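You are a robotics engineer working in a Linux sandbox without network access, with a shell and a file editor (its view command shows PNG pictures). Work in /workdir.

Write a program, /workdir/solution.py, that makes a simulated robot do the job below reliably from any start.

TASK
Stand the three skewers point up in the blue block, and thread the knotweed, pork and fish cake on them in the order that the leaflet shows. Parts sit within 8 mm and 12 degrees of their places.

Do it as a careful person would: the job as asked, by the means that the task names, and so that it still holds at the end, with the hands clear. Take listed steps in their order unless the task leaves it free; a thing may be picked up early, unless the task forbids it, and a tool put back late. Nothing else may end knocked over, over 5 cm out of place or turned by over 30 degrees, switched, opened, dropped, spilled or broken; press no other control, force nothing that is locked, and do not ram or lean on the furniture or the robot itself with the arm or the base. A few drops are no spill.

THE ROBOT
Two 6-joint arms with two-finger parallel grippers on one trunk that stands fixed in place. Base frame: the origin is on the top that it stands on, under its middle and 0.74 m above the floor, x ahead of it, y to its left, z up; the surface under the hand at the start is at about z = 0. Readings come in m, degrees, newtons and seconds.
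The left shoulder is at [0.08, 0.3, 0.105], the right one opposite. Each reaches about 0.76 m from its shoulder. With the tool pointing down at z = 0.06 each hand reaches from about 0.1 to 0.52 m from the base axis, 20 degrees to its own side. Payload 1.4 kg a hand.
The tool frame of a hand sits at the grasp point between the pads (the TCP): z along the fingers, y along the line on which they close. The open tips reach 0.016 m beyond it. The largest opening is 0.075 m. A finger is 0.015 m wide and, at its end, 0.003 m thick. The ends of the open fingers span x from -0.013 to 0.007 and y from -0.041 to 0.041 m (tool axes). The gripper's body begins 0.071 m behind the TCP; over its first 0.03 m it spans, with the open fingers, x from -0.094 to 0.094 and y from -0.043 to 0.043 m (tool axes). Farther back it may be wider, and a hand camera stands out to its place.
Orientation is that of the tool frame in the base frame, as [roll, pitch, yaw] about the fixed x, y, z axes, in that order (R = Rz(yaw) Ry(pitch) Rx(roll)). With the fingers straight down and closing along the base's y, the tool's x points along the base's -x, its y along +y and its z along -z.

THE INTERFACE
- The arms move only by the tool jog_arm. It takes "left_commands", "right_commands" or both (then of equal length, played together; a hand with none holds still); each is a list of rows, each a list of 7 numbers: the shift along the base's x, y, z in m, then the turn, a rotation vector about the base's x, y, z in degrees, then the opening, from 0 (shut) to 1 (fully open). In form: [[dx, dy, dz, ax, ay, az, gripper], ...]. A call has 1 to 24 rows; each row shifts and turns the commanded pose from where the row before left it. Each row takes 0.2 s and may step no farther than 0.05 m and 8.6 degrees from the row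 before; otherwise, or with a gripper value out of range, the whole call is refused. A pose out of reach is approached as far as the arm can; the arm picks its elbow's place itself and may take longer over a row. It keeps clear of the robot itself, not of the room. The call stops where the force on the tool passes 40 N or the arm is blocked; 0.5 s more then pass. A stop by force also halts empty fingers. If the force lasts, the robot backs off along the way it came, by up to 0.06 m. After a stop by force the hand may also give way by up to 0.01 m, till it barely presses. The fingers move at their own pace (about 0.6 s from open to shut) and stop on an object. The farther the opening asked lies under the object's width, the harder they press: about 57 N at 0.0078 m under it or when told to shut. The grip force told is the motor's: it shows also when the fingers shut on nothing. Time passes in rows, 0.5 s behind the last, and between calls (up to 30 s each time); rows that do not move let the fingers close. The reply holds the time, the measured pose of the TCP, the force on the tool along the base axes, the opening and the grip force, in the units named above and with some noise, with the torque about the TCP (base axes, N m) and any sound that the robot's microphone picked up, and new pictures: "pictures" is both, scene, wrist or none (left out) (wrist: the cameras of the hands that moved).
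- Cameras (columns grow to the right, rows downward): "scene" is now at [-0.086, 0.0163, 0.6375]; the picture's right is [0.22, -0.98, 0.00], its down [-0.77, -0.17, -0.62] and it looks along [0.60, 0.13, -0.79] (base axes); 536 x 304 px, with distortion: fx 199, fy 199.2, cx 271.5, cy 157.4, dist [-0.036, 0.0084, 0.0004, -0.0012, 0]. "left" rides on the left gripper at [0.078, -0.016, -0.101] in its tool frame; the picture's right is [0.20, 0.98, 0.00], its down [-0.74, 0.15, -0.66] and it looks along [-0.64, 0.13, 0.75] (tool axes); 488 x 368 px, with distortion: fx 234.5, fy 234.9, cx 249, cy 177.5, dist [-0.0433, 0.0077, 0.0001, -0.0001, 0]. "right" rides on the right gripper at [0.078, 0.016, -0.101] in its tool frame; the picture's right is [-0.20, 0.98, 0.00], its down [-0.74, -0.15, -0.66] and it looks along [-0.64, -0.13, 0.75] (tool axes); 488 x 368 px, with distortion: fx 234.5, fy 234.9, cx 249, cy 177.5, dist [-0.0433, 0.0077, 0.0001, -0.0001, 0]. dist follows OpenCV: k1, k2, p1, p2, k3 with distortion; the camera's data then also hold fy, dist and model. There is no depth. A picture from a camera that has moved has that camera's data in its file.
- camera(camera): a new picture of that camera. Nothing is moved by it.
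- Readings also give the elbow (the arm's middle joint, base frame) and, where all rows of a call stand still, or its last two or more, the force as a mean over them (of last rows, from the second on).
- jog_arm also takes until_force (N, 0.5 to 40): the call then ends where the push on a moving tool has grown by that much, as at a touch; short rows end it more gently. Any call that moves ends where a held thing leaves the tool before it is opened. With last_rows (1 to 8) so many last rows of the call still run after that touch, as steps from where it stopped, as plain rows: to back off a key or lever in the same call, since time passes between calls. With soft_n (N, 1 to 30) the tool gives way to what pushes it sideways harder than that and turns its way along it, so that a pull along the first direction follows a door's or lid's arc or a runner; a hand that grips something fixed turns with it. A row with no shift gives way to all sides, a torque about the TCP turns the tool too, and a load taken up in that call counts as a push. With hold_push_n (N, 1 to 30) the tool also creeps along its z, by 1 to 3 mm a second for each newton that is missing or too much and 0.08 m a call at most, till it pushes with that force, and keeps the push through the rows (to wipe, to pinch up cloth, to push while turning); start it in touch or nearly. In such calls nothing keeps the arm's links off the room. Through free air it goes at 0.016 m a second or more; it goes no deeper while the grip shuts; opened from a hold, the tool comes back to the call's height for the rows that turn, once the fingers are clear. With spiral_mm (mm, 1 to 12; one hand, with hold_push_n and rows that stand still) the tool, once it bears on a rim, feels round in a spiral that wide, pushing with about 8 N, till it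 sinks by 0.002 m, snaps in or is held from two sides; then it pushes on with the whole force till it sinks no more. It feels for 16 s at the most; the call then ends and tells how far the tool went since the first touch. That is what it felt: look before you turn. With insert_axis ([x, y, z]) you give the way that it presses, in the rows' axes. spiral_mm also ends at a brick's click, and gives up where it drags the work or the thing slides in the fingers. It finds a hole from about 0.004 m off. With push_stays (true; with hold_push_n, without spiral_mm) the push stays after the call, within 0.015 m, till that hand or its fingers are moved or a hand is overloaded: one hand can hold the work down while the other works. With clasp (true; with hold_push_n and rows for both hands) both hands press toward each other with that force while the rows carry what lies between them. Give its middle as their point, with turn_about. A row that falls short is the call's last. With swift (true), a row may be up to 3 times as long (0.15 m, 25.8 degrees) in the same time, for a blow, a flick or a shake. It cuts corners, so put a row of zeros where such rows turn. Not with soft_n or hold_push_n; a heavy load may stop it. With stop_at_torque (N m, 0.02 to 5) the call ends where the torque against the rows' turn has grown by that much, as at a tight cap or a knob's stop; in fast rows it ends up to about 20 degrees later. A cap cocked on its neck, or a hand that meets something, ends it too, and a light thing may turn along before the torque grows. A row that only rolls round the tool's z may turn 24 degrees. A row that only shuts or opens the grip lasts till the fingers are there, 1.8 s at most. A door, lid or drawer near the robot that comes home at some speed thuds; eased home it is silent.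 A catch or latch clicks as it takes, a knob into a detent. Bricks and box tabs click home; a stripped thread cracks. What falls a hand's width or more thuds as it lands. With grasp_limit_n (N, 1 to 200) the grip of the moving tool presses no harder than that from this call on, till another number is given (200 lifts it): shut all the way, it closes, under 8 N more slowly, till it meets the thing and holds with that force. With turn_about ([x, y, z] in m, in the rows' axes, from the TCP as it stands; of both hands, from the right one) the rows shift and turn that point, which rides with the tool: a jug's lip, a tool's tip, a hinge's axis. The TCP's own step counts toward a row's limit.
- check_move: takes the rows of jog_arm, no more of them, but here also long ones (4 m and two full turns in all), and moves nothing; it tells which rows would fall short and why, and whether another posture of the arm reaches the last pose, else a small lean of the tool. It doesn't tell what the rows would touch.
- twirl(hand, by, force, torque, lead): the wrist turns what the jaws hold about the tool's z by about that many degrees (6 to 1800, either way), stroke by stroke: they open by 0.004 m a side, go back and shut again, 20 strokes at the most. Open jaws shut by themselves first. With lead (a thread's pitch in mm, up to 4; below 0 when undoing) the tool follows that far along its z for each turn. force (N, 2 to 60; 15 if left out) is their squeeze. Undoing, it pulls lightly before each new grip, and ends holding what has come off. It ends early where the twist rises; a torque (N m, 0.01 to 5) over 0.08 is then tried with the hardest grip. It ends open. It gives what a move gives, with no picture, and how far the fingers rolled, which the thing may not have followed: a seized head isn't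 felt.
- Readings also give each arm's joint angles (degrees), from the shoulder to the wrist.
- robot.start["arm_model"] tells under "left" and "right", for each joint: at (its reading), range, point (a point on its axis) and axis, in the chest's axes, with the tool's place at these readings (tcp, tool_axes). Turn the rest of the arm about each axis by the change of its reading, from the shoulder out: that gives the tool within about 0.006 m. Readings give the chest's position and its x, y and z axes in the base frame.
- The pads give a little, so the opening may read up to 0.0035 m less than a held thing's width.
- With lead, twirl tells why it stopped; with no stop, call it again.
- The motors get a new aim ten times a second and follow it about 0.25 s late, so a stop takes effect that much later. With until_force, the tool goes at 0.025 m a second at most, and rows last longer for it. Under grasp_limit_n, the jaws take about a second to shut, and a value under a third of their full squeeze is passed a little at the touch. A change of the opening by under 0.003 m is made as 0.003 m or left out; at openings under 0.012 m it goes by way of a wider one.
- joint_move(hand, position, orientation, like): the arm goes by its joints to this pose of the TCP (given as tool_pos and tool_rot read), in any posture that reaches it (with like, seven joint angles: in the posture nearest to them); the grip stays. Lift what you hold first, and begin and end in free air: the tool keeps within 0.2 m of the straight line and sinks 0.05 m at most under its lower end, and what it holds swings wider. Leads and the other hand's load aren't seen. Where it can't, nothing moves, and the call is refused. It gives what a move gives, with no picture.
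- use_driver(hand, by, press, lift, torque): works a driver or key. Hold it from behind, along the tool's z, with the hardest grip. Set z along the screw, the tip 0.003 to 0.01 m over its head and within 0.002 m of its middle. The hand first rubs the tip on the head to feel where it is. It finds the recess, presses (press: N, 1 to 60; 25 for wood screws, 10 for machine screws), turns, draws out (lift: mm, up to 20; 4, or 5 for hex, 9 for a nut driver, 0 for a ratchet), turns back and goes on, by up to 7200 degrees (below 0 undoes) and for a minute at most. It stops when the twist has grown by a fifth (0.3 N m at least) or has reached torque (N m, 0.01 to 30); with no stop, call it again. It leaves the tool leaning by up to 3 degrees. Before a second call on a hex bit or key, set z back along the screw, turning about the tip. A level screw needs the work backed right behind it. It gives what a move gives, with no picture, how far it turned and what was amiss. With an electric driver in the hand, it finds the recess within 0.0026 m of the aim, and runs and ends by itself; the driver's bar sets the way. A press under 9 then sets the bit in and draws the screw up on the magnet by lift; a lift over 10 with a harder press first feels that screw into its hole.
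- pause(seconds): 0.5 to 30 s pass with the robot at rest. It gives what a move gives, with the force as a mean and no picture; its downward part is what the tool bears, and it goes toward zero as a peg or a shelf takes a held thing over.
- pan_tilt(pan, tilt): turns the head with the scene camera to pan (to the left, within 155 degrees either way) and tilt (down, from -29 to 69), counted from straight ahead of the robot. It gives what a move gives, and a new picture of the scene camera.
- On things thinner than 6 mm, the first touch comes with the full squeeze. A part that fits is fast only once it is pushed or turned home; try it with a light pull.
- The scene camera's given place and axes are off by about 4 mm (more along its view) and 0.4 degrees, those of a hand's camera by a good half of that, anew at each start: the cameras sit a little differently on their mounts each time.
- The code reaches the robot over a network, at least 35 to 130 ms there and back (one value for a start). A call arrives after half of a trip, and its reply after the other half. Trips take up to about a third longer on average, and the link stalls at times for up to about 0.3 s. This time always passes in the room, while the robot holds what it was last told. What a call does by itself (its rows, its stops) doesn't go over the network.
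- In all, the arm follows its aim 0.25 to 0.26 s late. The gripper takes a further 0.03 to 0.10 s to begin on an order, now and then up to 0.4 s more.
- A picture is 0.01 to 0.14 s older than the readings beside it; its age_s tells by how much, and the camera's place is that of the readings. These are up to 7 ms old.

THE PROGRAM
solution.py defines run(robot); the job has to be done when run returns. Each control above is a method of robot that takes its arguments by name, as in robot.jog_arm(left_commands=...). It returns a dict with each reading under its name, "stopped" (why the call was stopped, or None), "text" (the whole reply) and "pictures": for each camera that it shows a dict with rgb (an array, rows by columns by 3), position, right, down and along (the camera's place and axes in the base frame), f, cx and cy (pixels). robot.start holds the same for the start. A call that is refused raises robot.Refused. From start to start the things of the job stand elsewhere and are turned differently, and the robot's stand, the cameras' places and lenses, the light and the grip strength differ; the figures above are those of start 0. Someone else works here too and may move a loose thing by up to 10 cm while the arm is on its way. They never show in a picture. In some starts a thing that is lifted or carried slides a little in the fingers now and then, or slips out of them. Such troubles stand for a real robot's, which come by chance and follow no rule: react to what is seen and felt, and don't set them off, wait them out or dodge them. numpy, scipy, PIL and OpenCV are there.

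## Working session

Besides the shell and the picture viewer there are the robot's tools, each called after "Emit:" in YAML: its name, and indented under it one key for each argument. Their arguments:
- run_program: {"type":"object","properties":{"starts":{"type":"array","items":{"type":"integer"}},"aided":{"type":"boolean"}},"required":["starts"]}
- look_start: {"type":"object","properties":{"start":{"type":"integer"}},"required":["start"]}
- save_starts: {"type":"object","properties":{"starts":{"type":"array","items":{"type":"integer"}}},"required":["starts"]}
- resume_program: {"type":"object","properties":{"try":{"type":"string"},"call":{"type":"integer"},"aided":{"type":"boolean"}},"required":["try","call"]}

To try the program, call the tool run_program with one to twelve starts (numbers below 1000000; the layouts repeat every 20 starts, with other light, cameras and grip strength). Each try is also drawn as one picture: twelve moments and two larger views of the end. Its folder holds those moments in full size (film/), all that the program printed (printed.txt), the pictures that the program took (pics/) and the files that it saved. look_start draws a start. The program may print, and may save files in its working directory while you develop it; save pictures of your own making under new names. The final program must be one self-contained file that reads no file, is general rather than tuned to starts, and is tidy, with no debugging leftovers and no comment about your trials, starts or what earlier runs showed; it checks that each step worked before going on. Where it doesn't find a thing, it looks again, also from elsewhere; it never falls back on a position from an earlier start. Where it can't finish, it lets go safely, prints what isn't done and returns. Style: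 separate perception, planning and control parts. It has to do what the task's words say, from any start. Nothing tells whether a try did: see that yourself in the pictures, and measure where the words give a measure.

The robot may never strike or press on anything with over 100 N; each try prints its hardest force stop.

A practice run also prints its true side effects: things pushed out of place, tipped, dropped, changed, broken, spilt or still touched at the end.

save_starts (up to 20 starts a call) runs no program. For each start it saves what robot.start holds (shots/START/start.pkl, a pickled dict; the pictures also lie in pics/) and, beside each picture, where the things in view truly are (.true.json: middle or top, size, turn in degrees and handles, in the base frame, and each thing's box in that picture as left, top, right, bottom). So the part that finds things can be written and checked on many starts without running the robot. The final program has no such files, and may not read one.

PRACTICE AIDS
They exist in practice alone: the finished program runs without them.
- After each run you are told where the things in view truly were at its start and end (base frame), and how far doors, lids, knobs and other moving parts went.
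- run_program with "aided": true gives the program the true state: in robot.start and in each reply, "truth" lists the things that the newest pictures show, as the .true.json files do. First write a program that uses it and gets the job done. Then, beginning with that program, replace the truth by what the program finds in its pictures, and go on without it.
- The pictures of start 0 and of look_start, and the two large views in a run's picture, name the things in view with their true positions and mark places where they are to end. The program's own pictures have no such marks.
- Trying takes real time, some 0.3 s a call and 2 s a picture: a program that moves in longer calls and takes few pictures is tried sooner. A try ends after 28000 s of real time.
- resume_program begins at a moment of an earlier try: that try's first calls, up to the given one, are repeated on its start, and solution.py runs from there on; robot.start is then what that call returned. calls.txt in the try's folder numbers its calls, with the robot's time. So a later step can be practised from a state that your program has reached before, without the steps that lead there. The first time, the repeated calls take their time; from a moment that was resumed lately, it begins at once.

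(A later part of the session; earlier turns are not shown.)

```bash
    lift: float


def best_of(options, complaint):
    options = [option for option in options if option.rating > -0.5]
    if not options:
        raise Setback(complaint)
    return max(options, key=lambda option: option.rating)


def slot_poses(world, box, index, height):
    """The two poses that a skewer can have in or over a slot, with its foot at a height."""
    quarter = np.pi / 2 * (box == "holder")
    spots = on_table((index - 1) * SLOT_PITCH[box], 0, quarter + np.array([0, np.pi]))
    return shifted(world.carrier(box) @ spots, UP * height)


def planting_gaps(world, hand, skewer, box, index, grasps):
    """For each grasp and each of a slot's two poses, the least gap on the way in and out."""
    poses = (slot_poses(world, box, index, SLOT_FLOOR[box]) @ grasps[:, None]).reshape(-1, 4, 4)
    around = obstacles(world, [skewer])
    gaps = [Space(hand, around, opening).gaps_above(poses, heights)
            for opening, heights in ((SKEWER_OPENING, (0, 0.075)), (0.004, (0, 0.03)))]
    return np.minimum(*gaps).reshape(-1, 2), strain(hand, poses).reshape(-1, 2)


def plan_skewer_pick(world, slots):
    """The best way to take a skewer from the holder so that it can go into one of the slots."""
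    azimuth, tilt, depth = grid(DEG * np.arange(0, 360, 15), DEG * np.arange(5, 46, 10), [0.025, 0.04])
    grasps = tool_pose(np.outer(SKEWER_LENGTH - depth, UP), azimuth, tilt) @ frame(origin=-PAD * [1, 0, 0])
    options = []
    for hand in world.hands.values():
        gaps, strains = zip(*(planting_gaps(world, hand, None, "block", i, grasps) for i in slots))
        putting = np.where(np.array(gaps) > 0.004, np.minimum(gaps, 0.015) - strains, -1).max((0, 2))
        for skewer in world.loose("skewer"):
            poses, around = world.pose(skewer) @ grasps, obstacles(world, [skewer])
            gaps = np.minimum(Space(hand, around, SKEWER_OPENING).gaps_above(poses, (0, 0.07)),
                              Space(hand, around, 0.004).gaps_above(poses, (0, 0.03)))
            rating = np.where(gaps > 0.004, np.minimum(gaps, 0.015) - strain(hand, poses), -1)
            rating += putting + 0.1 * depth - 0.005 * abs(tilt - 15 * DEG)
            best = rating.argmax()
            options.append(Pick(rating[best], hand, skewer, grasps[best], SKEWER_OPENING, depth[best] + 0.035))
    return best_of(options, "no skewer can be taken for a free slot")


def plan_planting(world, hand, skewer, box, slots):
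    """The slot for a held skewer, and which of its two poses to use."""
    gaps, strains = np.concatenate(
        [planting_gaps(world, hand, skewer, box, i, inverse(skewer.local)[None]) for i in slots], 1)
    if gaps.max() < 0.002:
        raise Setback("the skewer cannot go into a slot as it is held")
    slot, way = np.unravel_index((np.minimum(gaps, 0.012) - strains).argmax(), gaps.shape)
    return slots[slot], way


@dataclass
class Threading:
    """Tool poses that hold a ring just over a skewer's point and as far down it as is free."""
    rating: float
    over: np.ndarray
    down: np.ndarray


def plan_threading(world, hand, stack, kind, grasp):
    radius, height = RING_SIZE[kind]
    skewer = world.pose(stack.skewer)
    levels = np.linspace(SKEWER_LENGTH + height / 2 + 0.01, stack.top() + height / 2 + 0.002, 20)
    now = inverse(skewer) @ hand.pose @ inverse(grasp)
    spin, flip = grid(heading(now[:3, 0]) + DEG * np.arange(0, 360, 12), [0, np.pi])
    poses = skewer @ on_table(0, 0, spin) @ frame(turn(np.outer(flip, [1, 0, 0]))) @ grasp
    space = Space(hand, obstacles(world), 2 * radius + RING_RELEASE)
    poses = poses[space.gaps_above(shifted(poses, skewer[:3, 2] * levels[0]), (0, 0.015)) > 0.006]
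    if not len(poses):
        return Threading(-1, None, None)
    ways = shifted(poses[:, None], np.outer(levels, skewer[:3, 2]))
    gaps = np.minimum.accumulate(space.gaps(ways.reshape(-1, 4, 4)).reshape(len(poses), -1), 1)
    reached = (gaps > 0.004).sum(1) - 1
    rating = -0.15 * (levels[reached] - levels[-1]) - strain(hand, ways[:, 0])
    rating += 0.5 * np.minimum(gaps[np.arange(len(poses)), reached // 2], 0.01)
    rating -= levels[reached] > max(SKEWER_LENGTH - height, levels[-1] + 0.01)
    best = rating.argmax()
    return Threading(rating[best], ways[best, 0], ways[best, reached[best]])


def ring_grasps(pose, kind):
    """For each way of holding a ring that stands or lies, the tool poses that give it."""
    standing = abs(pose[2, 2]) > 0.7
    azimuths = DEG * np.arange(0, 360, 10) if standing else heading(pose[:3, 2]) + np.array([0, np.pi])
    grip = pose[:3, 3] + UP * (0.004 if standing else 0.002)
    for tilt in (10, 20, 30) if standing else (-25, -15, -5, 5):
        yield (standing, tilt), tool_pose(grip, azimuths, tilt * DEG) @ frame(origin=-PAD)


def plan_ring_pick(world, stack, kind):
    """The best way to take a ring of a kind so that it can be threaded on a stack."""
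    options, threadings = [], {}
    for hand, ring in itertools.product(world.hands.values(), world.loose(kind)):
        pose = world.pose(ring)
        around = obstacles(world, [ring])[1:] + [cuboid(np.eye(4), (-1, -1, -1), (1, 1, -0.004))]
        for (style, poses), slack in itertools.product(ring_grasps(pose, kind), (0.012, 0.007)):
            opening = 2 * RING_SIZE[kind][0] + slack
            gaps = Space(hand, around, opening).gaps_above(poses, (0, 0.015, RING_LIFT))
            rating = np.where(gaps > 0, np.minimum(gaps, 0.005) + slack / 3 - strain(hand, poses), -1)
            grasp = inverse(pose) @ poses[rating.argmax()]
            if rating.max() > -0.5:
                if (hand, style) not in threadings:
                    threadings[hand, style] = plan_threading(world, hand, stack, kind, grasp).rating
                total = rating.max() + threadings[hand, style] + 0.01 * style[0]
                options.append(Pick(total, hand, ring, grasp, opening, RING_LIFT))
    return best_of(options, f"no {kind} can be taken for its skewer")
'''
s=s.replace('''@dataclass
class Obstacle:''','''SKEWER_OPENING = 0.026
RING_RELEASE = 0.01
RING_LIFT = 0.045


@dataclass
class Obstacle:''')
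s=s.replace("def ring_grasps(pose, kind):","def ring_grasps(pose):").replace("ring_grasps(pose, kind)","ring_grasps(pose)")
open('dev/src/30_plan.py','w').write(s)
E
cat > dev/src/20_world.py <<'E'
HEAP_KINDS = ("knotweed", "pork")
GOOD_MATCH = 0.42


@dataclass(eq=False)
class Thing:
    """A skewer or a ring, with its pose on what carries it: the table, a box or a hand."""
    kind: str
    on: str
    local: np.ndarray

    def extent(self):
        """The two ends of its axis in its own frame, and a radius that holds it."""
        if self.kind == "skewer":
            return np.outer([0, SKEWER_LENGTH + 0.003], UP), 0.0035
        radius, height = RING_SIZE[self.kind]
        return np.outer([-height / 2, height / 2], UP), radius


@dataclass(eq=False)
class Stack:
    """A slot of the block: what the leaflet wants on it, and what is there."""
    wanted: list
    skewer: Thing = None
    rings: list = field(default_factory=list)

    def top(self):
        """How far up the skewer, from its foot, the next ring will rest."""
        return (BOX_SIZE["block"][2] - SLOT_FLOOR["block"]
                + sum(RING_SIZE[ring.kind][1] for ring in self.rings))


class World:
    """What is known of the table, kept up to date from pictures."""

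    def __init__(self, hands):
        self.hands = hands
        self.survey = Survey({side: hand.model for side, hand in hands.items()})
        self.card, self.trays, self.things, self.stacks = None, {}, [], []

    def other(self, hand):
        return self.hands[SIDES[1 - SIDES.index(hand.side)]]

    def carrier(self, name):
        if name in SIDES:
            return self.hands[name].pose
        return self.survey.pose(name) if name in BOXES else np.eye(4)

    def pose(self, thing):
        return self.carrier(thing.on) @ thing.local

    def put(self, thing, on, pose):
        thing.on, thing.local = on, inverse(self.carrier(on)) @ pose

    def held(self, hand):
        return next((thing for thing in self.things if thing.on == hand.side), None)

    def loose(self, *kinds):
        return [t for t in self.things if t.kind in kinds and t.on in ("table", "holder")]

    def thing_spheres(self, without=()):
        """The leaflet, the boxes and the rings, as far as they hide what is behind them."""
        width, height = CARD_SIZE
        found = [carried(self.card @ CARD_FACE, filled((-width / 2, -0.01, -0.03), (width / 2, height, 0), 0.016))]
        for kind, (x, y, z) in BOX_SIZE.items():
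            found.append(carried(self.carrier(kind), filled((-x / 2, -y / 2, 0), (x / 2, y / 2, z), 0.012)))
        for thing in self.things:
            if thing.kind != "skewer" and thing.on not in without:
                ends, radius = thing.extent()
                found.append(rod(*apply(self.pose(thing), ends / 4), radius, 2))
        return np.vstack(found)

    def robot_spheres(self, without=None):
        found = []
        for hand in self.hands.values():
            if hand is not without:
                tool, points, _ = hand.model.forward(hand.q, hand.play)
                found += [carried(tool, hand_spheres(hand.side, round(hand.opening, 3))), link_spheres(points)]
        return np.vstack(found)

    def spheres(self, without=None):
        return np.vstack([self.robot_spheres(without), self.thing_spheres()])

    def picture(self, camera, data):
        hand = self.hands.get(camera)
        picture = Picture(camera, data, hand and (hand.q, hand.play, hand.reading))
        picture.pose = self.survey.predict(picture)[0]
        picture.hide_behind(self.robot_spheres())
        return picture

    def track(self, picture):
        """Takes a picture into the survey; gives the boxes that are not where they were."""
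        picture.hide_behind(self.spheres())
        fits = self.survey.add(picture)
        picture.hide_behind(self.spheres())
        return [kind for kind, match in fits.items() if match < 0.25]

    def find_box(self, picture, kind):
        """Looks all over the table for a box; tells whether it had moved."""
        place, match = find_on_table(picture, BOXES[kind], np.arange(0, np.pi, 10 * DEG))
        if match < 0.25:
            raise Setback(f"the {kind} is not in sight")
        known = self.survey.state[Survey.PART[kind]]
        place[2] = known[2] + wrap(place[2] - known[2], np.pi)
        moved = length((place - known) * [1, 1, 0.1]) > 0.008
        self.survey.loosen(kind, Survey.UNKNOWN_PLACE * (0.5 if moved else 0.2), place if moved else None)
        return moved

    def find_card(self, picture):
        place, match = find_on_table(picture, BLUE_PRINT, DEG * np.arange(-32, 33, 4))
        if match < 0.15:
            raise Setback("the leaflet is not in sight")
        if self.card is None or length(place[:2] - self.card[:2, 3]) > 0.015:
            self.card = on_table(*place)

    def read_card(self, picture):
        """Betters the leaflet's place from a near picture, and reads it."""
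        picture.hide_behind(self.robot_spheres())
        place = np.r_[self.card[:2, 3], heading(self.card[:3, 0])]
        place, match = refine_place([picture], BLUE_PRINT, place, [0.012, 0.012, 3 * DEG], (8, 6, 4, 3, 2, 1.5, 1.5))
        if match > 0.2:
            self.card = on_table(*place)
        return read_leaflet(picture, self.card)

    def still_needed(self, kind):
        placed = sum(thing.kind == kind and thing.on in ("block", *SIDES) for thing in self.things)
        return sum(stack.wanted.count(kind) for stack in self.stacks) - placed

    def note_rings(self, picture):
        """Brings the loose rings up to date with a picture; tells whether any had moved."""
        known = self.loose(*RING_SIZE)
        picture.hide_behind(self.spheres())
        found = [entry for entry in find_rings(picture, RING_SIZE) if entry[0] > GOOD_MATCH]
        changed = False
        for ring in known:
            same = [entry for entry in found
                    if entry[1] == ring.kind and length((entry[2] - ring.local)[:3, 3]) < 0.008]
            if same:
                ring.local = same[0][2]
                found = [entry for entry in found if entry is not same[0]]
            elif SOLIDS[ring.kind].contrast(picture, ring.local[None], 1.5)[1] > 0.9:
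                self.things.remove(ring)
                changed = True
        for _, kind, pose in found:
            if len(self.loose(kind)) < self.still_needed(kind):
                self.things.append(Thing(kind, "table", pose))
                changed = True
        return changed

    def note_standing(self, pictures, skewer):
        """Betters how a skewer leans in its slot; gives the match."""
        pose = self.pose(skewer)
        low = next((stack.top() for stack in self.stacks if stack.skewer is skewer), 0.03)
        pivot = frame(origin=apply(pose, 0.015 * UP))
        pose, match = fit(pictures, Skewer(low + 0.002), pose, pivot, [1.3 * DEG, 1.3 * DEG, 0, 0.0004, 0.0004, 0.0007])
        if match > 0.25:
            self.put(skewer, skewer.on, pose)
        return match

    def note_held(self, pictures, hand):
        """Betters how a thing sits in the fingers, where it may have slid; gives the match."""
        thing, tool = self.held(hand), hand.pose
        doubt = np.array([0.7 * DEG, 2 * DEG, 2 * DEG, 0.002, 0.0007, 0.002])
        if thing.kind != "skewer":
            doubt[1] *= 2
        solid, pivot = SOLIDS[thing.kind], tool @ frame(origin=PAD)
        pose, match = fit(pictures, solid, self.pose(thing), pivot, doubt)
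        if match < 0.55:
            slid, _ = fit(pictures, solid, self.pose(thing), pivot, doubt * [2, 4, 2, 3, 1.5, 4], (5, 4, 3, 3, 2, 2))
            slid, slid_match = fit(pictures, solid, slid, pivot, doubt)
            if slid_match > match + 0.03:
                pose, match = slid, slid_match
        if match > 0.3:
            self.put(thing, hand.side, pose)
        return match

    def ring_match(self, pictures, stack, kind):
        """The pose and match of a ring of a kind, if one rests on top of a stack."""
        pose = self.pose(stack.skewer) @ frame(origin=UP * (stack.top() + RING_SIZE[kind][1] / 2))
        return fit(pictures, SOLIDS[kind], pose, pose, [DEG, DEG, 0, 0.0015, 0.0015, 0.001], (2, 1.5, 1, 1))
E
cat > dev/src/50_job.py <<'E'
class Job:
    """The steps of the job. Each checks its result and raises Setback if that is wrong."""

    ATTEMPTS = 5
    RING_GRIP, SKEWER_GRIP = 4, 200

    def __init__(self, robot):
        self.link = Link(robot)
        self.hands = {side: Hand(self.link, side) for side in SIDES}
        self.world = World(self.hands)
        self.calibrated = False

    # Looking and travelling

    def shoot(self, camera):
        return self.world.picture(camera, self.link.call("camera", camera=camera)["pictures"][camera])

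    def look(self, hand):
        picture = self.shoot(hand.side)
        missing = self.world.track(picture)
        if self.calibrated:
            self.world.survey.settle()
            if missing:
                raise Setback(f"the {missing[0]} is not where it was")
        return picture

    def travel(self, hand, pose, margin=0.025):
        try:
            route = transit_space(self.world, hand).route(hand.q, hand.model.backward(pose), margin)
        except Setback:
            other = self.world.other(hand)
            if other.resting:
                raise
            self.rest(other)
            route = transit_space(self.world, hand).route(hand.q, hand.model.backward(pose), margin)
        hand.expect_free(hand.follow(route[1:], 0.025))

    def make_way(self, hand, poses):
        """Sends the other arm to its side if it is near where this one is to go."""
        other = self.world.other(hand)
        near = Space(hand, arm_obstacles(other, other.q, other.opening), FULL_OPENING).gaps(poses)
        if near.min() < 0.03:
            self.rest(other)

    def rest(self, hand):
        if not hand.resting:
            space = transit_space(self.world, hand)
            route = space.route(hand.q, hand.model.backward(rest_pose(self.world, hand)), 0.035)
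            hand.expect_free(hand.follow(route[1:], 0.025))
            hand.resting = True

    def open_to_look(self, hand):
        """Opens an empty hand wide, so that its camera sees between the fingers."""
        if not self.world.held(hand) and hand.jaws < FULL_OPENING:
            hand.set_jaws(FULL_OPENING)

    def view(self, hand, points, distance, direction, tried=()):
        self.open_to_look(hand)
        self.travel(hand, plan_view(self.world, hand, points, distance, direction, tried))
        return self.look(hand)

    # Taking stock

    def overview(self):
        """Finds the large things with the head's camera; gives its picture and the moved boxes."""
        for pan, tilt in ((0, 55), (15, 50), (-15, 60)):
            picture = self.world.picture("scene", self.link.call("pan_tilt", pan=pan, tilt=tilt)["pictures"]["scene"])
            try:
                self.world.find_card(picture)
                moved = [kind for kind in BOXES if self.world.find_box(picture, kind)]
            except Setback as setback:
                complaint = setback
            else:
                self.world.track(picture)
                return picture, moved
        raise complaint

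    def calibrate(self, hand, count):
        """Looks at block and holder from postures that differ much, to learn the arm's errors."""
        used = []
        for i in range(count):
            target = (2 * self.world.carrier("block") + self.world.carrier("holder"))[:3, 3] / 3 + 0.03 * UP
            margin = 0.048 if i < 2 else 0.032
            poses, _ = viewpoints(self.world, hand, target, [0.2, 0.25, 0.3], margin)
            postures = hand.model.backward(poses)
            novelty = [length((postures - q) * [2, 1, 1, 1, 1.5, 0.7]) for q in used]
            best = (np.min(novelty, 0) if used else -Space.span(postures, hand.q)).argmax()
            used.append(postures[best])
            self.travel(hand, poses[best], margin - 0.005)
            self.look(hand)
        self.rest(hand)

    def read_order(self):
        world, tried = self.world, []
        for side in ("right", "left") * 2:
            hand = self.hands[side]
            self.rest(world.other(hand))
            face = (world.card @ CARD_FACE)[:3, 2]
            picture = self.view(hand, drawn_rings(world.card), 0.25, -face, tried)
            order = world.read_card(picture)
            if order:
                towards_left = world.carrier("block")[1, 0] > 0
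                world.stacks = [Stack(wanted) for wanted in (order[::-1] if towards_left else order)]
                return
            tried.append(picture.eye)
        raise Setback("the leaflet could not be read")

    def scan_tray(self, name, middle):
        """Finds the rings round a point, and the tray that they are in."""
        world, hand = self.world, self.hands["left" if middle[1] > 0 else "right"]
        pictures = []
        for shift in (0.03, -0.03):
            points = middle + np.c_[circle(0.05, 6), np.zeros(6)] + (shift, 0, 0)
            pictures.append(self.view(hand, points, 0.27, (0.25, 0, -1)))
            world.note_rings(pictures[-1])
            near = [t.local[:3, 3] for t in world.loose(*RING_SIZE) if length(t.local[:3, 3] - middle) < 0.13]
            middle = np.mean(near, 0) if len(near) > 2 else middle
        world.trays[name] = find_tray(pictures, middle)

    def set_out(self):
        """Finds everything, learns the arms' errors and reads the leaflet."""
        world = self.world
        self.overview()
        world.things = [Thing("skewer", "holder", on_table(k * SLOT_PITCH["holder"], 0, np.pi / 2)
                              @ frame(origin=UP * SLOT_FLOOR["holder"])) for k in (-1, 0, 1)]
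        for hand in self.hands.values():
            self.rest(hand)
        scene, _ = self.overview()
        for hand in self.hands.values():
            self.calibrate(hand, 6)
        self.calibrated = True
        self.read_order()
        for kind in HEAP_KINDS:
            self.scan_tray(kind, find_heap(scene, kind))
        for hand in self.hands.values():
            self.rest(hand)

    def take_stock(self):
        """After a setback: draws the arms back and finds again what may have moved."""
        world = self.world
        for hand in self.hands.values():
            self.check_grip(hand)
        for hand in sorted(self.hands.values(), key=lambda hand: -hand.pose[2, 3]):
            self.rest(hand)
        scene, moved = self.overview()
        for hand in self.hands.values():
            self.open_to_look(hand)
            if not world.held(hand):
                self.calibrate(hand, 1 + len(moved))
        for kind in HEAP_KINDS:
            self.scan_tray(kind, world.trays[kind][:3, 3])

    # Taking and carrying

    def check_grip(self, hand):
        """Tells whether the hand still holds its thing, and forgets a thing that is gone."""
        thing = self.world.held(hand)
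        if thing:
            width = 2 * (SKEWER_RADIUS if thing.kind == "skewer" else RING_SIZE[thing.kind][0])
            if max(width - 0.004, 0.001) < hand.opening < width + 0.003:
                return True
            self.world.things.remove(thing)
        return False

    def insist_on_grip(self, hand):
        if not self.check_grip(hand):
            raise Setback("the fingers have lost their load")

    def approach(self, pick):
        """Brings the open hand over a thing and looks at it."""
        hand = pick.hand
        goal = self.world.pose(pick.thing) @ pick.grasp
        self.make_way(hand, np.array([goal, shifted(goal, UP * pick.lift)]))
        hand.set_jaws(pick.opening)
        self.travel(hand, shifted(goal, UP * pick.lift))
        return self.look(hand)

    def grasp(self, pick, goal, force):
        hand, thing = pick.hand, pick.thing
        pose = self.world.pose(thing)
        hand.settle(shifted(goal, UP * (pick.lift - 0.012)))
        hand.expect_free(hand.slide(goal, 0.008))
        hand.settle(goal, PAD, 0.001, 2)
        hand.set_jaws(0, grasp_limit_n=force)
        self.world.put(thing, hand.side, pose)
        thing.local[1, 3] -= apply(thing.local, inverse(thing.local)[2, 3] * UP)[1]
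        if not self.check_grip(hand):
            hand.set_jaws(pick.opening)
        hand.slide(shifted(hand.pose, UP * pick.lift), 0.006)
        self.insist_on_grip(hand)

    def post_watcher(self, hand, poses, points):
        """Places the other hand so that its camera sees this one's work; gives it, or None."""
        other = self.world.other(hand)
        try:
            self.open_to_look(other)
            pose = plan_watch(self.world, other, poses, points)
        except Setback:
            self.rest(other)
            return None
        self.travel(other, pose)
        return other

    def look_at_work(self, hand, watcher):
        pictures = [self.look(eye) for eye in (hand, watcher) if eye]
        self.insist_on_grip(hand)
        if self.world.note_held(pictures, hand) < 0.3:
            raise Setback(f"the {self.world.held(hand).kind} is not to be seen in the fingers")
        return pictures

    def holding(self):
        return next((hand for hand in self.hands.values() if self.world.held(hand)), None)

    # The skewers

    def fetch_skewer(self, slots):
        pick = plan_skewer_pick(self.world, slots)
        picture = self.approach(pick)
        if self.world.note_standing([picture], pick.thing) < 0.25:
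            raise Setback("a skewer is not where it was")
        self.grasp(pick, self.world.pose(pick.thing) @ pick.grasp, self.SKEWER_GRIP)
        return pick.hand

    def plant(self, hand, box, slots):
        """Stands the held skewer in one of a box's slots; gives that slot."""
        world, skewer, top = self.world, self.world.held(hand), BOX_SIZE[box][2]
        slot, way = plan_planting(world, hand, skewer, box, slots)

        def tool_at(height):
            return slot_poses(world, box, slot, height)[way] @ inverse(skewer.local)

        def foot():
            return apply(inverse(slot_poses(world, box, slot, top)[way]), world.pose(skewer)[:3, 3])

        points = apply(slot_poses(world, box, slot, top)[way], np.outer([0, 0.015, 0.03, 0.06], UP))
        watcher = self.post_watcher(hand, np.array([tool_at(top + 0.015), tool_at(top - 0.03)]), points)
        self.travel(hand, tool_at(top + 0.025))
        hand.slide(tool_at(top + 0.012))
        for _ in range(4):
            for height in (0.006, 0.004, 0.004, 0.004):
                self.look_at_work(hand, watcher)
                if length(foot()[:2]) < 0.0006 and foot()[2] < 0.006:
                    break
                hand.settle(tool_at(top + height), skewer.local[:3, 3], 0.0004)
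            hand.slide(tool_at(top - 0.007), 0.002)
            self.look_at_work(hand, watcher)
            if foot()[2] > -0.002:
                hand.feel_for_hole()
                self.look_at_work(hand, watcher)
            if foot()[2] < -0.002:
                break
            hand.slide(shifted(hand.pose, 0.015 * UP))
        else:
            raise Setback("the skewer does not find its slot")
        for _ in range(3):
            hand.slide(tool_at(SLOT_FLOOR[box] - 0.003), 0.004)
            self.look_at_work(hand, watcher)
            if foot()[2] < SLOT_FLOOR[box] - top + 0.004:
                break
        else:
            raise Setback("the skewer does not go down its slot")
        hand.set_jaws(SKEWER_OPENING)
        world.put(skewer, box, slot_poses(world, box, slot, SLOT_FLOOR[box])[way])
        world.survey.loosen(box, [0.0005, 0.0005, 0.3 * DEG])
        hand.slide(shifted(hand.pose, UP * (SKEWER_LENGTH + 0.045 - hand.pose[2, 3])))
        if world.note_standing([self.look(eye) for eye in (hand, watcher) if eye], skewer) < 0.25:
            world.things.remove(skewer)
            raise Setback("the skewer does not stand in its slot")
        return slot

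    def stand_skewer(self):
        stacks = self.world.stacks
        slots = [i for i, stack in enumerate(stacks) if not stack.skewer]
        hand = self.holding() or self.fetch_skewer(slots)
        skewer = self.world.held(hand)
        stacks[self.plant(hand, "block", slots)].skewer = skewer

    # The rings

    def fetch_ring(self, stack, kind):
        world = self.world
        for _ in range(4):
            pick = plan_ring_pick(world, stack, kind)
            before = world.pose(pick.thing)
            goal = before @ pick.grasp
            if not world.note_rings(self.approach(pick)):
                after = world.pose(pick.thing)
                swing = 0 if abs(after[2, 2]) > 0.7 else wrap(heading(after[:3, 2]) - heading(before[:3, 2]), np.pi)
                goal = nudged(before, np.r_[swing * UP, (after - before)[:3, 3]]) @ pick.grasp
                self.grasp(pick, goal, self.RING_GRIP)
                return pick.hand
        raise Setback("the rings keep changing places")

    def thread_ring(self, stack):
        world, kind = self.world, stack.wanted[len(stack.rings)]
        hand = self.holding() or self.fetch_ring(stack, kind)
        ring = world.held(hand)

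        def plan():
            return best_of([plan_threading(world, hand, stack, kind, inverse(ring.local))],
                           f"the {kind} cannot be threaded as it is held")

        way = plan()
        centre = apply(way.over @ ring.local, np.zeros(3))
        points = np.vstack([centre + np.c_[circle(RING_SIZE[kind][0], 6), np.full(6, -0.008)],
                            apply(world.pose(stack.skewer), np.outer([0.125, 0.135, 0.145, 0.15], UP))])
        watcher = self.post_watcher(hand, np.array([way.over, way.down]), points)
        self.travel(hand, shifted(way.over, 0.012 * UP))
        hand.slide(way.over)
        for _ in range(5):
            if world.note_standing(self.look_at_work(hand, watcher), stack.skewer) < 0.25:
                raise Setback("the skewer is not to be seen")
            way = plan()
            error = twist_between(world.pose(ring), way.over @ ring.local)
            if length(error[3:5]) < 0.0015 and length(error[:3]) < 4 * DEG:
                break
            if length(error[:3]) > 15 * DEG:
                self.travel(hand, shifted(way.over, 0.012 * UP))
            hand.settle(way.over, ring.local[:3, 3])
        else:
            raise Setback(f"the {kind} does not come to rest over the point")
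        hand.slide(way.down, 0.004)
        self.look_at_work(hand, watcher)
        place = apply(inverse(world.pose(stack.skewer)), world.pose(ring)[:3, 3])
        if length(place[:2]) > 0.007 or place[2] > SKEWER_LENGTH - 0.005:
            hand.slide(way.over, 0.006)
            raise Setback(f"the {kind} has missed the point")
        hand.set_jaws(hand.opening + RING_RELEASE)
        world.things.remove(ring)
        hand.slide(shifted(way.over, 0.012 * UP), 0.008)
        pose, match = world.ring_match([self.look(eye) for eye in (hand, watcher) if eye], stack, kind)
        if match < 0.3:
            raise Setback(f"the {kind} is not on its stack")
        world.things.append(ring)
        world.put(ring, "block", pose)
        stack.rings.append(ring)

    # The whole job

    def attempt(self, step, *arguments):
        for attempt in range(self.ATTEMPTS):
            try:
                if attempt and self.world.stacks:
                    self.take_stock()
                return step(*arguments)
            except Setback as setback:
                print(f"Setback: {setback}.")
                complaint = setback
        raise complaint

    def carry_out(self):
        self.attempt(self.set_out)
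        for _ in self.world.stacks:
            self.attempt(self.stand_skewer)
        for _, stack in itertools.product(range(LAYERS), self.world.stacks):
            self.attempt(self.thread_ring, stack)
        for hand in self.hands.values():
            self.rest(hand)


def run(robot):
    job = Job(robot)
    try:
        job.carry_out()
        print("Done.")
    except Setback as setback:
        print(f"Not done: {setback}.")
E
python3 - <<'E'
s=open('/workdir/dev/src/40_hand.py').read()
s=s.replace("self.jaws, self.play = FULL_OPENING, np.zeros(6)","self.jaws, self.play, self.resting = FULL_OPENING, np.zeros(6), False")
s=s.replace("        postures = np.vstack([self.q, postures])\n","        self.resting = False\n        postures = np.vstack([self.q, postures])\n")
s+='''
    def feel_for_hole(self):
        self.send(np.zeros((4, 6)), hold_push_n=5, spiral_mm=4, insert_axis=[0, 0, -1])

    def expect_free(self, stopped):
        if stopped:
            raise Setback(f"the {self.side} arm was {stopped}")
'''
open('/workdir/dev/src/40_hand.py','w').write(s)
E
cat > dev/wrap.py <<'E'
"""Development wrapper: logs calls, fits and steps."""
import sys,pickle,time,traceback,os,gzip
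sys.path.insert(0,'/workdir/dev')
import sol
from sol import *
np.set_printoptions(precision=1,suppress=True,linewidth=200)
class Rec:
    def __init__(s,robot): s.robot=robot;s.start=robot.start;s.Refused=robot.Refused;s.log=[];s.t=0
    def __getattr__(s,n):
        def f(**a):
            t=time.time();r=getattr(s.robot,n)(**a);s.t+=time.time()-t;s.log.append((n,a,r))
            if r.get('stopped'): note('STOP',r['stopped'])
            return r
        return f
F=None;REC=None;JOB=None;FITS=[]
def note(*a):
    print(f'[{len(REC.log)}]',*a,file=F,flush=True)
def mm(T): return np.r_[T[:3,3]*1000]
def hook(cls,name,after=None,before=None):
    old=getattr(cls,name,None)
    if old is None: return
    def f(*a,**k):
        if before: before(*a,**k)
        r=old(*a,**k)
        if after: after(r,*a,**k)
        return r
    setattr(cls,name,f)
def keep(tag,pics,solid,pose,m):
    FITS.append((len(REC.log),tag,[(p.camera,np.clip(p.rgb,0,255).astype(np.uint8),p.pose,p.focus,p.centre,p.cover.astype(np.float16)) for p in pics],solid,pose,m))
def tl(T): return 'tilt %.0f az %.0f'%(np.degrees(np.arccos(-T[2,2])),np.degrees(heading(-T[:3,0])))
def held_after(m,w,pics,hand):
    t=w.held(hand);P=w.pose(t);B=inverse(w.carrier('block'))@P;keep('held',pics,t.kind,P,m)
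    note('  held',t.kind,'m %.2f'%m,'tool',mm(t.local),'ang %.1f'%np.degrees(np.arctan2(t.local[0,2],-t.local[2,2])),'block',mm(B),'lean',np.degrees(B[:2,2]),'spin %.1f'%np.degrees(wrap(heading(B[:3,0]),np.pi)) if t.kind=='skewer' else '','F',hand.read('wrist_force'),'op',hand.opening)
def standing_after(m,w,pics,sk):
    keep('stand',pics,'skewer',w.pose(sk),m);note('  stand m %.2f'%m,'tip',apply(sk.local,[0,0,.15])*1000)
def install():
    hook(World,'note_held',held_after);hook(World,'note_standing',standing_after)
    hook(World,'ring_match',lambda r,w,pics,st,k:(keep('stack',pics,k,*r),note('  stack',k,'m %.2f'%r[1],mm(inverse(w.carrier('block'))@r[0]))))
    hook(World,'note_rings',lambda r,w,p:note('  rings changed' if r else '  rings same',*[f'{t.kind[0]}{"S" if abs(t.local[2,2])>.7 else "L"}{t.local[0,3]*1000:.0f},{t.local[1,3]*1000:.0f}' for t in w.loose(*RING_SIZE)]))
    hook(World,'read_card',lambda r,w,p:note('card',r and [''.join(k[0] for k in s) for s in r]))
    hook(Survey,'add',lambda r,s,p:(min(r.values(),default=1)<.4 or p not in s.sights) and note('  track',p.camera,{k:round(float(v),2) for k,v in r.items()},p in s.sights))
    hook(Job,'approach',before=lambda j,p:note('PICK',p.hand.side,p.thing.kind,mm(j.world.pose(p.thing)),tl(j.world.pose(p.thing)@p.grasp),'rating %.4f'%p.rating,'open',round(p.opening,3)))
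    hook(Job,'grasp',lambda r,j,p,*a:note('  grasped',p.hand.opening,p.hand.read('grasp_force')))
    hook(Job,'post_watcher',lambda r,j,h,poses,pts:note('  watcher',r and mm(r.pose),r and tl(r.pose),'worker',tl(poses[0]),'down to %.0f'%(poses[1][2,3]*1000)))
    hook(Job,'take_stock',before=lambda j:note('TAKE STOCK'))
    hook(Hand,'feel_for_hole',before=lambda h:note('  SPIRAL'))
    hook(Job,'__init__',lambda r,j,robot:globals().update(JOB=j))
    def pr(*a): note('PRINT',*a);print(f'[{len(REC.log)}]',*a)
    sol.print=pr
def run(robot):
    global F,REC
    F=open('notes.txt','w');REC=Rec(robot);install();t=time.time();c=time.process_time()
    try: sol.run(REC)
    except Exception: traceback.print_exc(file=F);print(traceback.format_exc()[-700:])
    finally:
        print('wall %.0f sim %.0f cpu %.0f calls %d pics %d'%(time.time()-t,REC.t,time.process_time()-c,len(REC.log),sum(len(r.get('pictures',())) for _,_,r in REC.log)))
        pickle.dump((REC.start,REC.log),open('log.pkl','wb'));pickle.dump(FITS,open('fits.pkl','wb'));F.close()
E
python3 dev/build.py && cat > solution.py <<'E'
import sys
sys.path.insert(0,'/workdir/dev')
from wrap import run
E
python3 -c "
import sys;sys.path.insert(0,'dev');import wrap"; df -h /workdir | tail -1; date
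```

```text
/dev/vda        252G  2.3G   79G   3% /
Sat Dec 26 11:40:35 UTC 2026
```

Emit:
run_program:
  starts: [2]
  aided: true

```text
start 2: the program ran to its end; ended at 92 s after 44 calls; force stops 0; side effects: none; picture: runs/010_start2/film.png
truly, at the start (base frame, m): blue skewer block middle [0.291, -0.023, 0.02], turned -43.0 degrees; bamboo skewer middle [0.25, 0.149, 0.081], turned -99.0 degrees; bamboo skewer middle [0.299, 0.141, 0.081], turned -99.0 degrees; bamboo skewer middle [0.348, 0.133, 0.081], turned -99.0 degrees; pork roll middle [0.276, -0.199, 0.012], turned -85.0 degrees; knotweed ring middle [0.25, 0.37, 0.013], turned -69.0 degrees; pork roll middle [0.28, -0.251, 0.012], turned -85.0 degrees; knotweed ring middle [0.269, 0.321, 0.013], turned -69.0 degrees; knotweed ring middle [0.294, 0.288, 0.01], turned 28.0 degrees; fish cake ring middle [0.34, -0.194, 0.012], turned -85.0 degrees; knotweed ring middle [0.31, 0.393, 0.013], turned -69.0 degrees; pork roll middle [0.285, -0.303, 0.012], turned -85.0 degrees; fish cake ring middle [0.344, -0.245, 0.012], turned -85.0 degrees; knotweed ring middle [0.329, 0.345, 0.013], turned -69.0 degrees; fish cake ring middle [0.346, -0.309, 0.012], turned 90.0 degrees; knotweed ring middle [0.363, 0.296, 0.01], turned 81.0 degrees
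truly, at the end (base frame, m): blue skewer block middle [0.291, -0.023, 0.02], turned -43.0 degrees; bamboo skewer middle [0.25, 0.149, 0.081], turned -99.0 degrees; bamboo skewer middle [0.299, 0.141, 0.081], turned -99.0 degrees; bamboo skewer middle [0.348, 0.133, 0.081], turned -99.0 degrees; pork roll middle [0.276, -0.199, 0.012], turned -85.0 degrees; knotweed ring middle [0.25, 0.37, 0.013], turned -69.0 degrees; pork roll middle [0.28, -0.251, 0.012], turned -85.0 degrees; knotweed ring middle [0.269, 0.321, 0.013], turned -69.0 degrees; knotweed ring middle [0.294, 0.288, 0.01], turned 28.0 degrees; fish cake ring middle [0.34, -0.194, 0.012], turned -85.0 degrees; knotweed ring middle [0.31, 0.393, 0.013], turned -69.0 degrees; pork roll middle [0.285, -0.303, 0.012], turned -85.0 degrees; fish cake ring middle [0.344, -0.245, 0.012], turned -85.0 degrees; knotweed ring middle [0.329, 0.345, 0.013], turned -69.0 degrees; fish cake ring middle [0.346, -0.309, 0.012], turned 90.0 degrees; knotweed ring middle [0.363, 0.296, 0.01], turned 81.0 degrees
[35] Setback: the block is not where it was.
Traceback (most recent call last):
  File "/workdir/dev/wrap.py", line 53, in run
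    try: sol.run(REC)
         ~~~~~~~^^^^^
  File "/workdir/dev/sol.py", line 1864, in run
    job.carry_out()
    ~~~~~~~~~~~~~^^
  File "/workdir/dev/sol.py", line 1852, in carry_out
    self.attempt(self.set_out)
    ~~~~~~~~~~~~^^^^^^^^^^^^^^
  File "/workdir/dev/sol.py", line 1844, in attempt
    self.take_stock()
    ~~~~~~~~~~~~~~~^^
  File "/workdir/dev/wrap.py", line 24, in f
    r=old(*a,**k)
  File "/workdir/dev/sol.py", line 1651, in take_stock
    self.scan_tray(kind, world.trays[kind][:3, 3])
                         ~~~~~~~~~~~^^^^^^
KeyError: 'knotweed'

wall 121 sim 113 cpu 9 calls 44 pics 19
```

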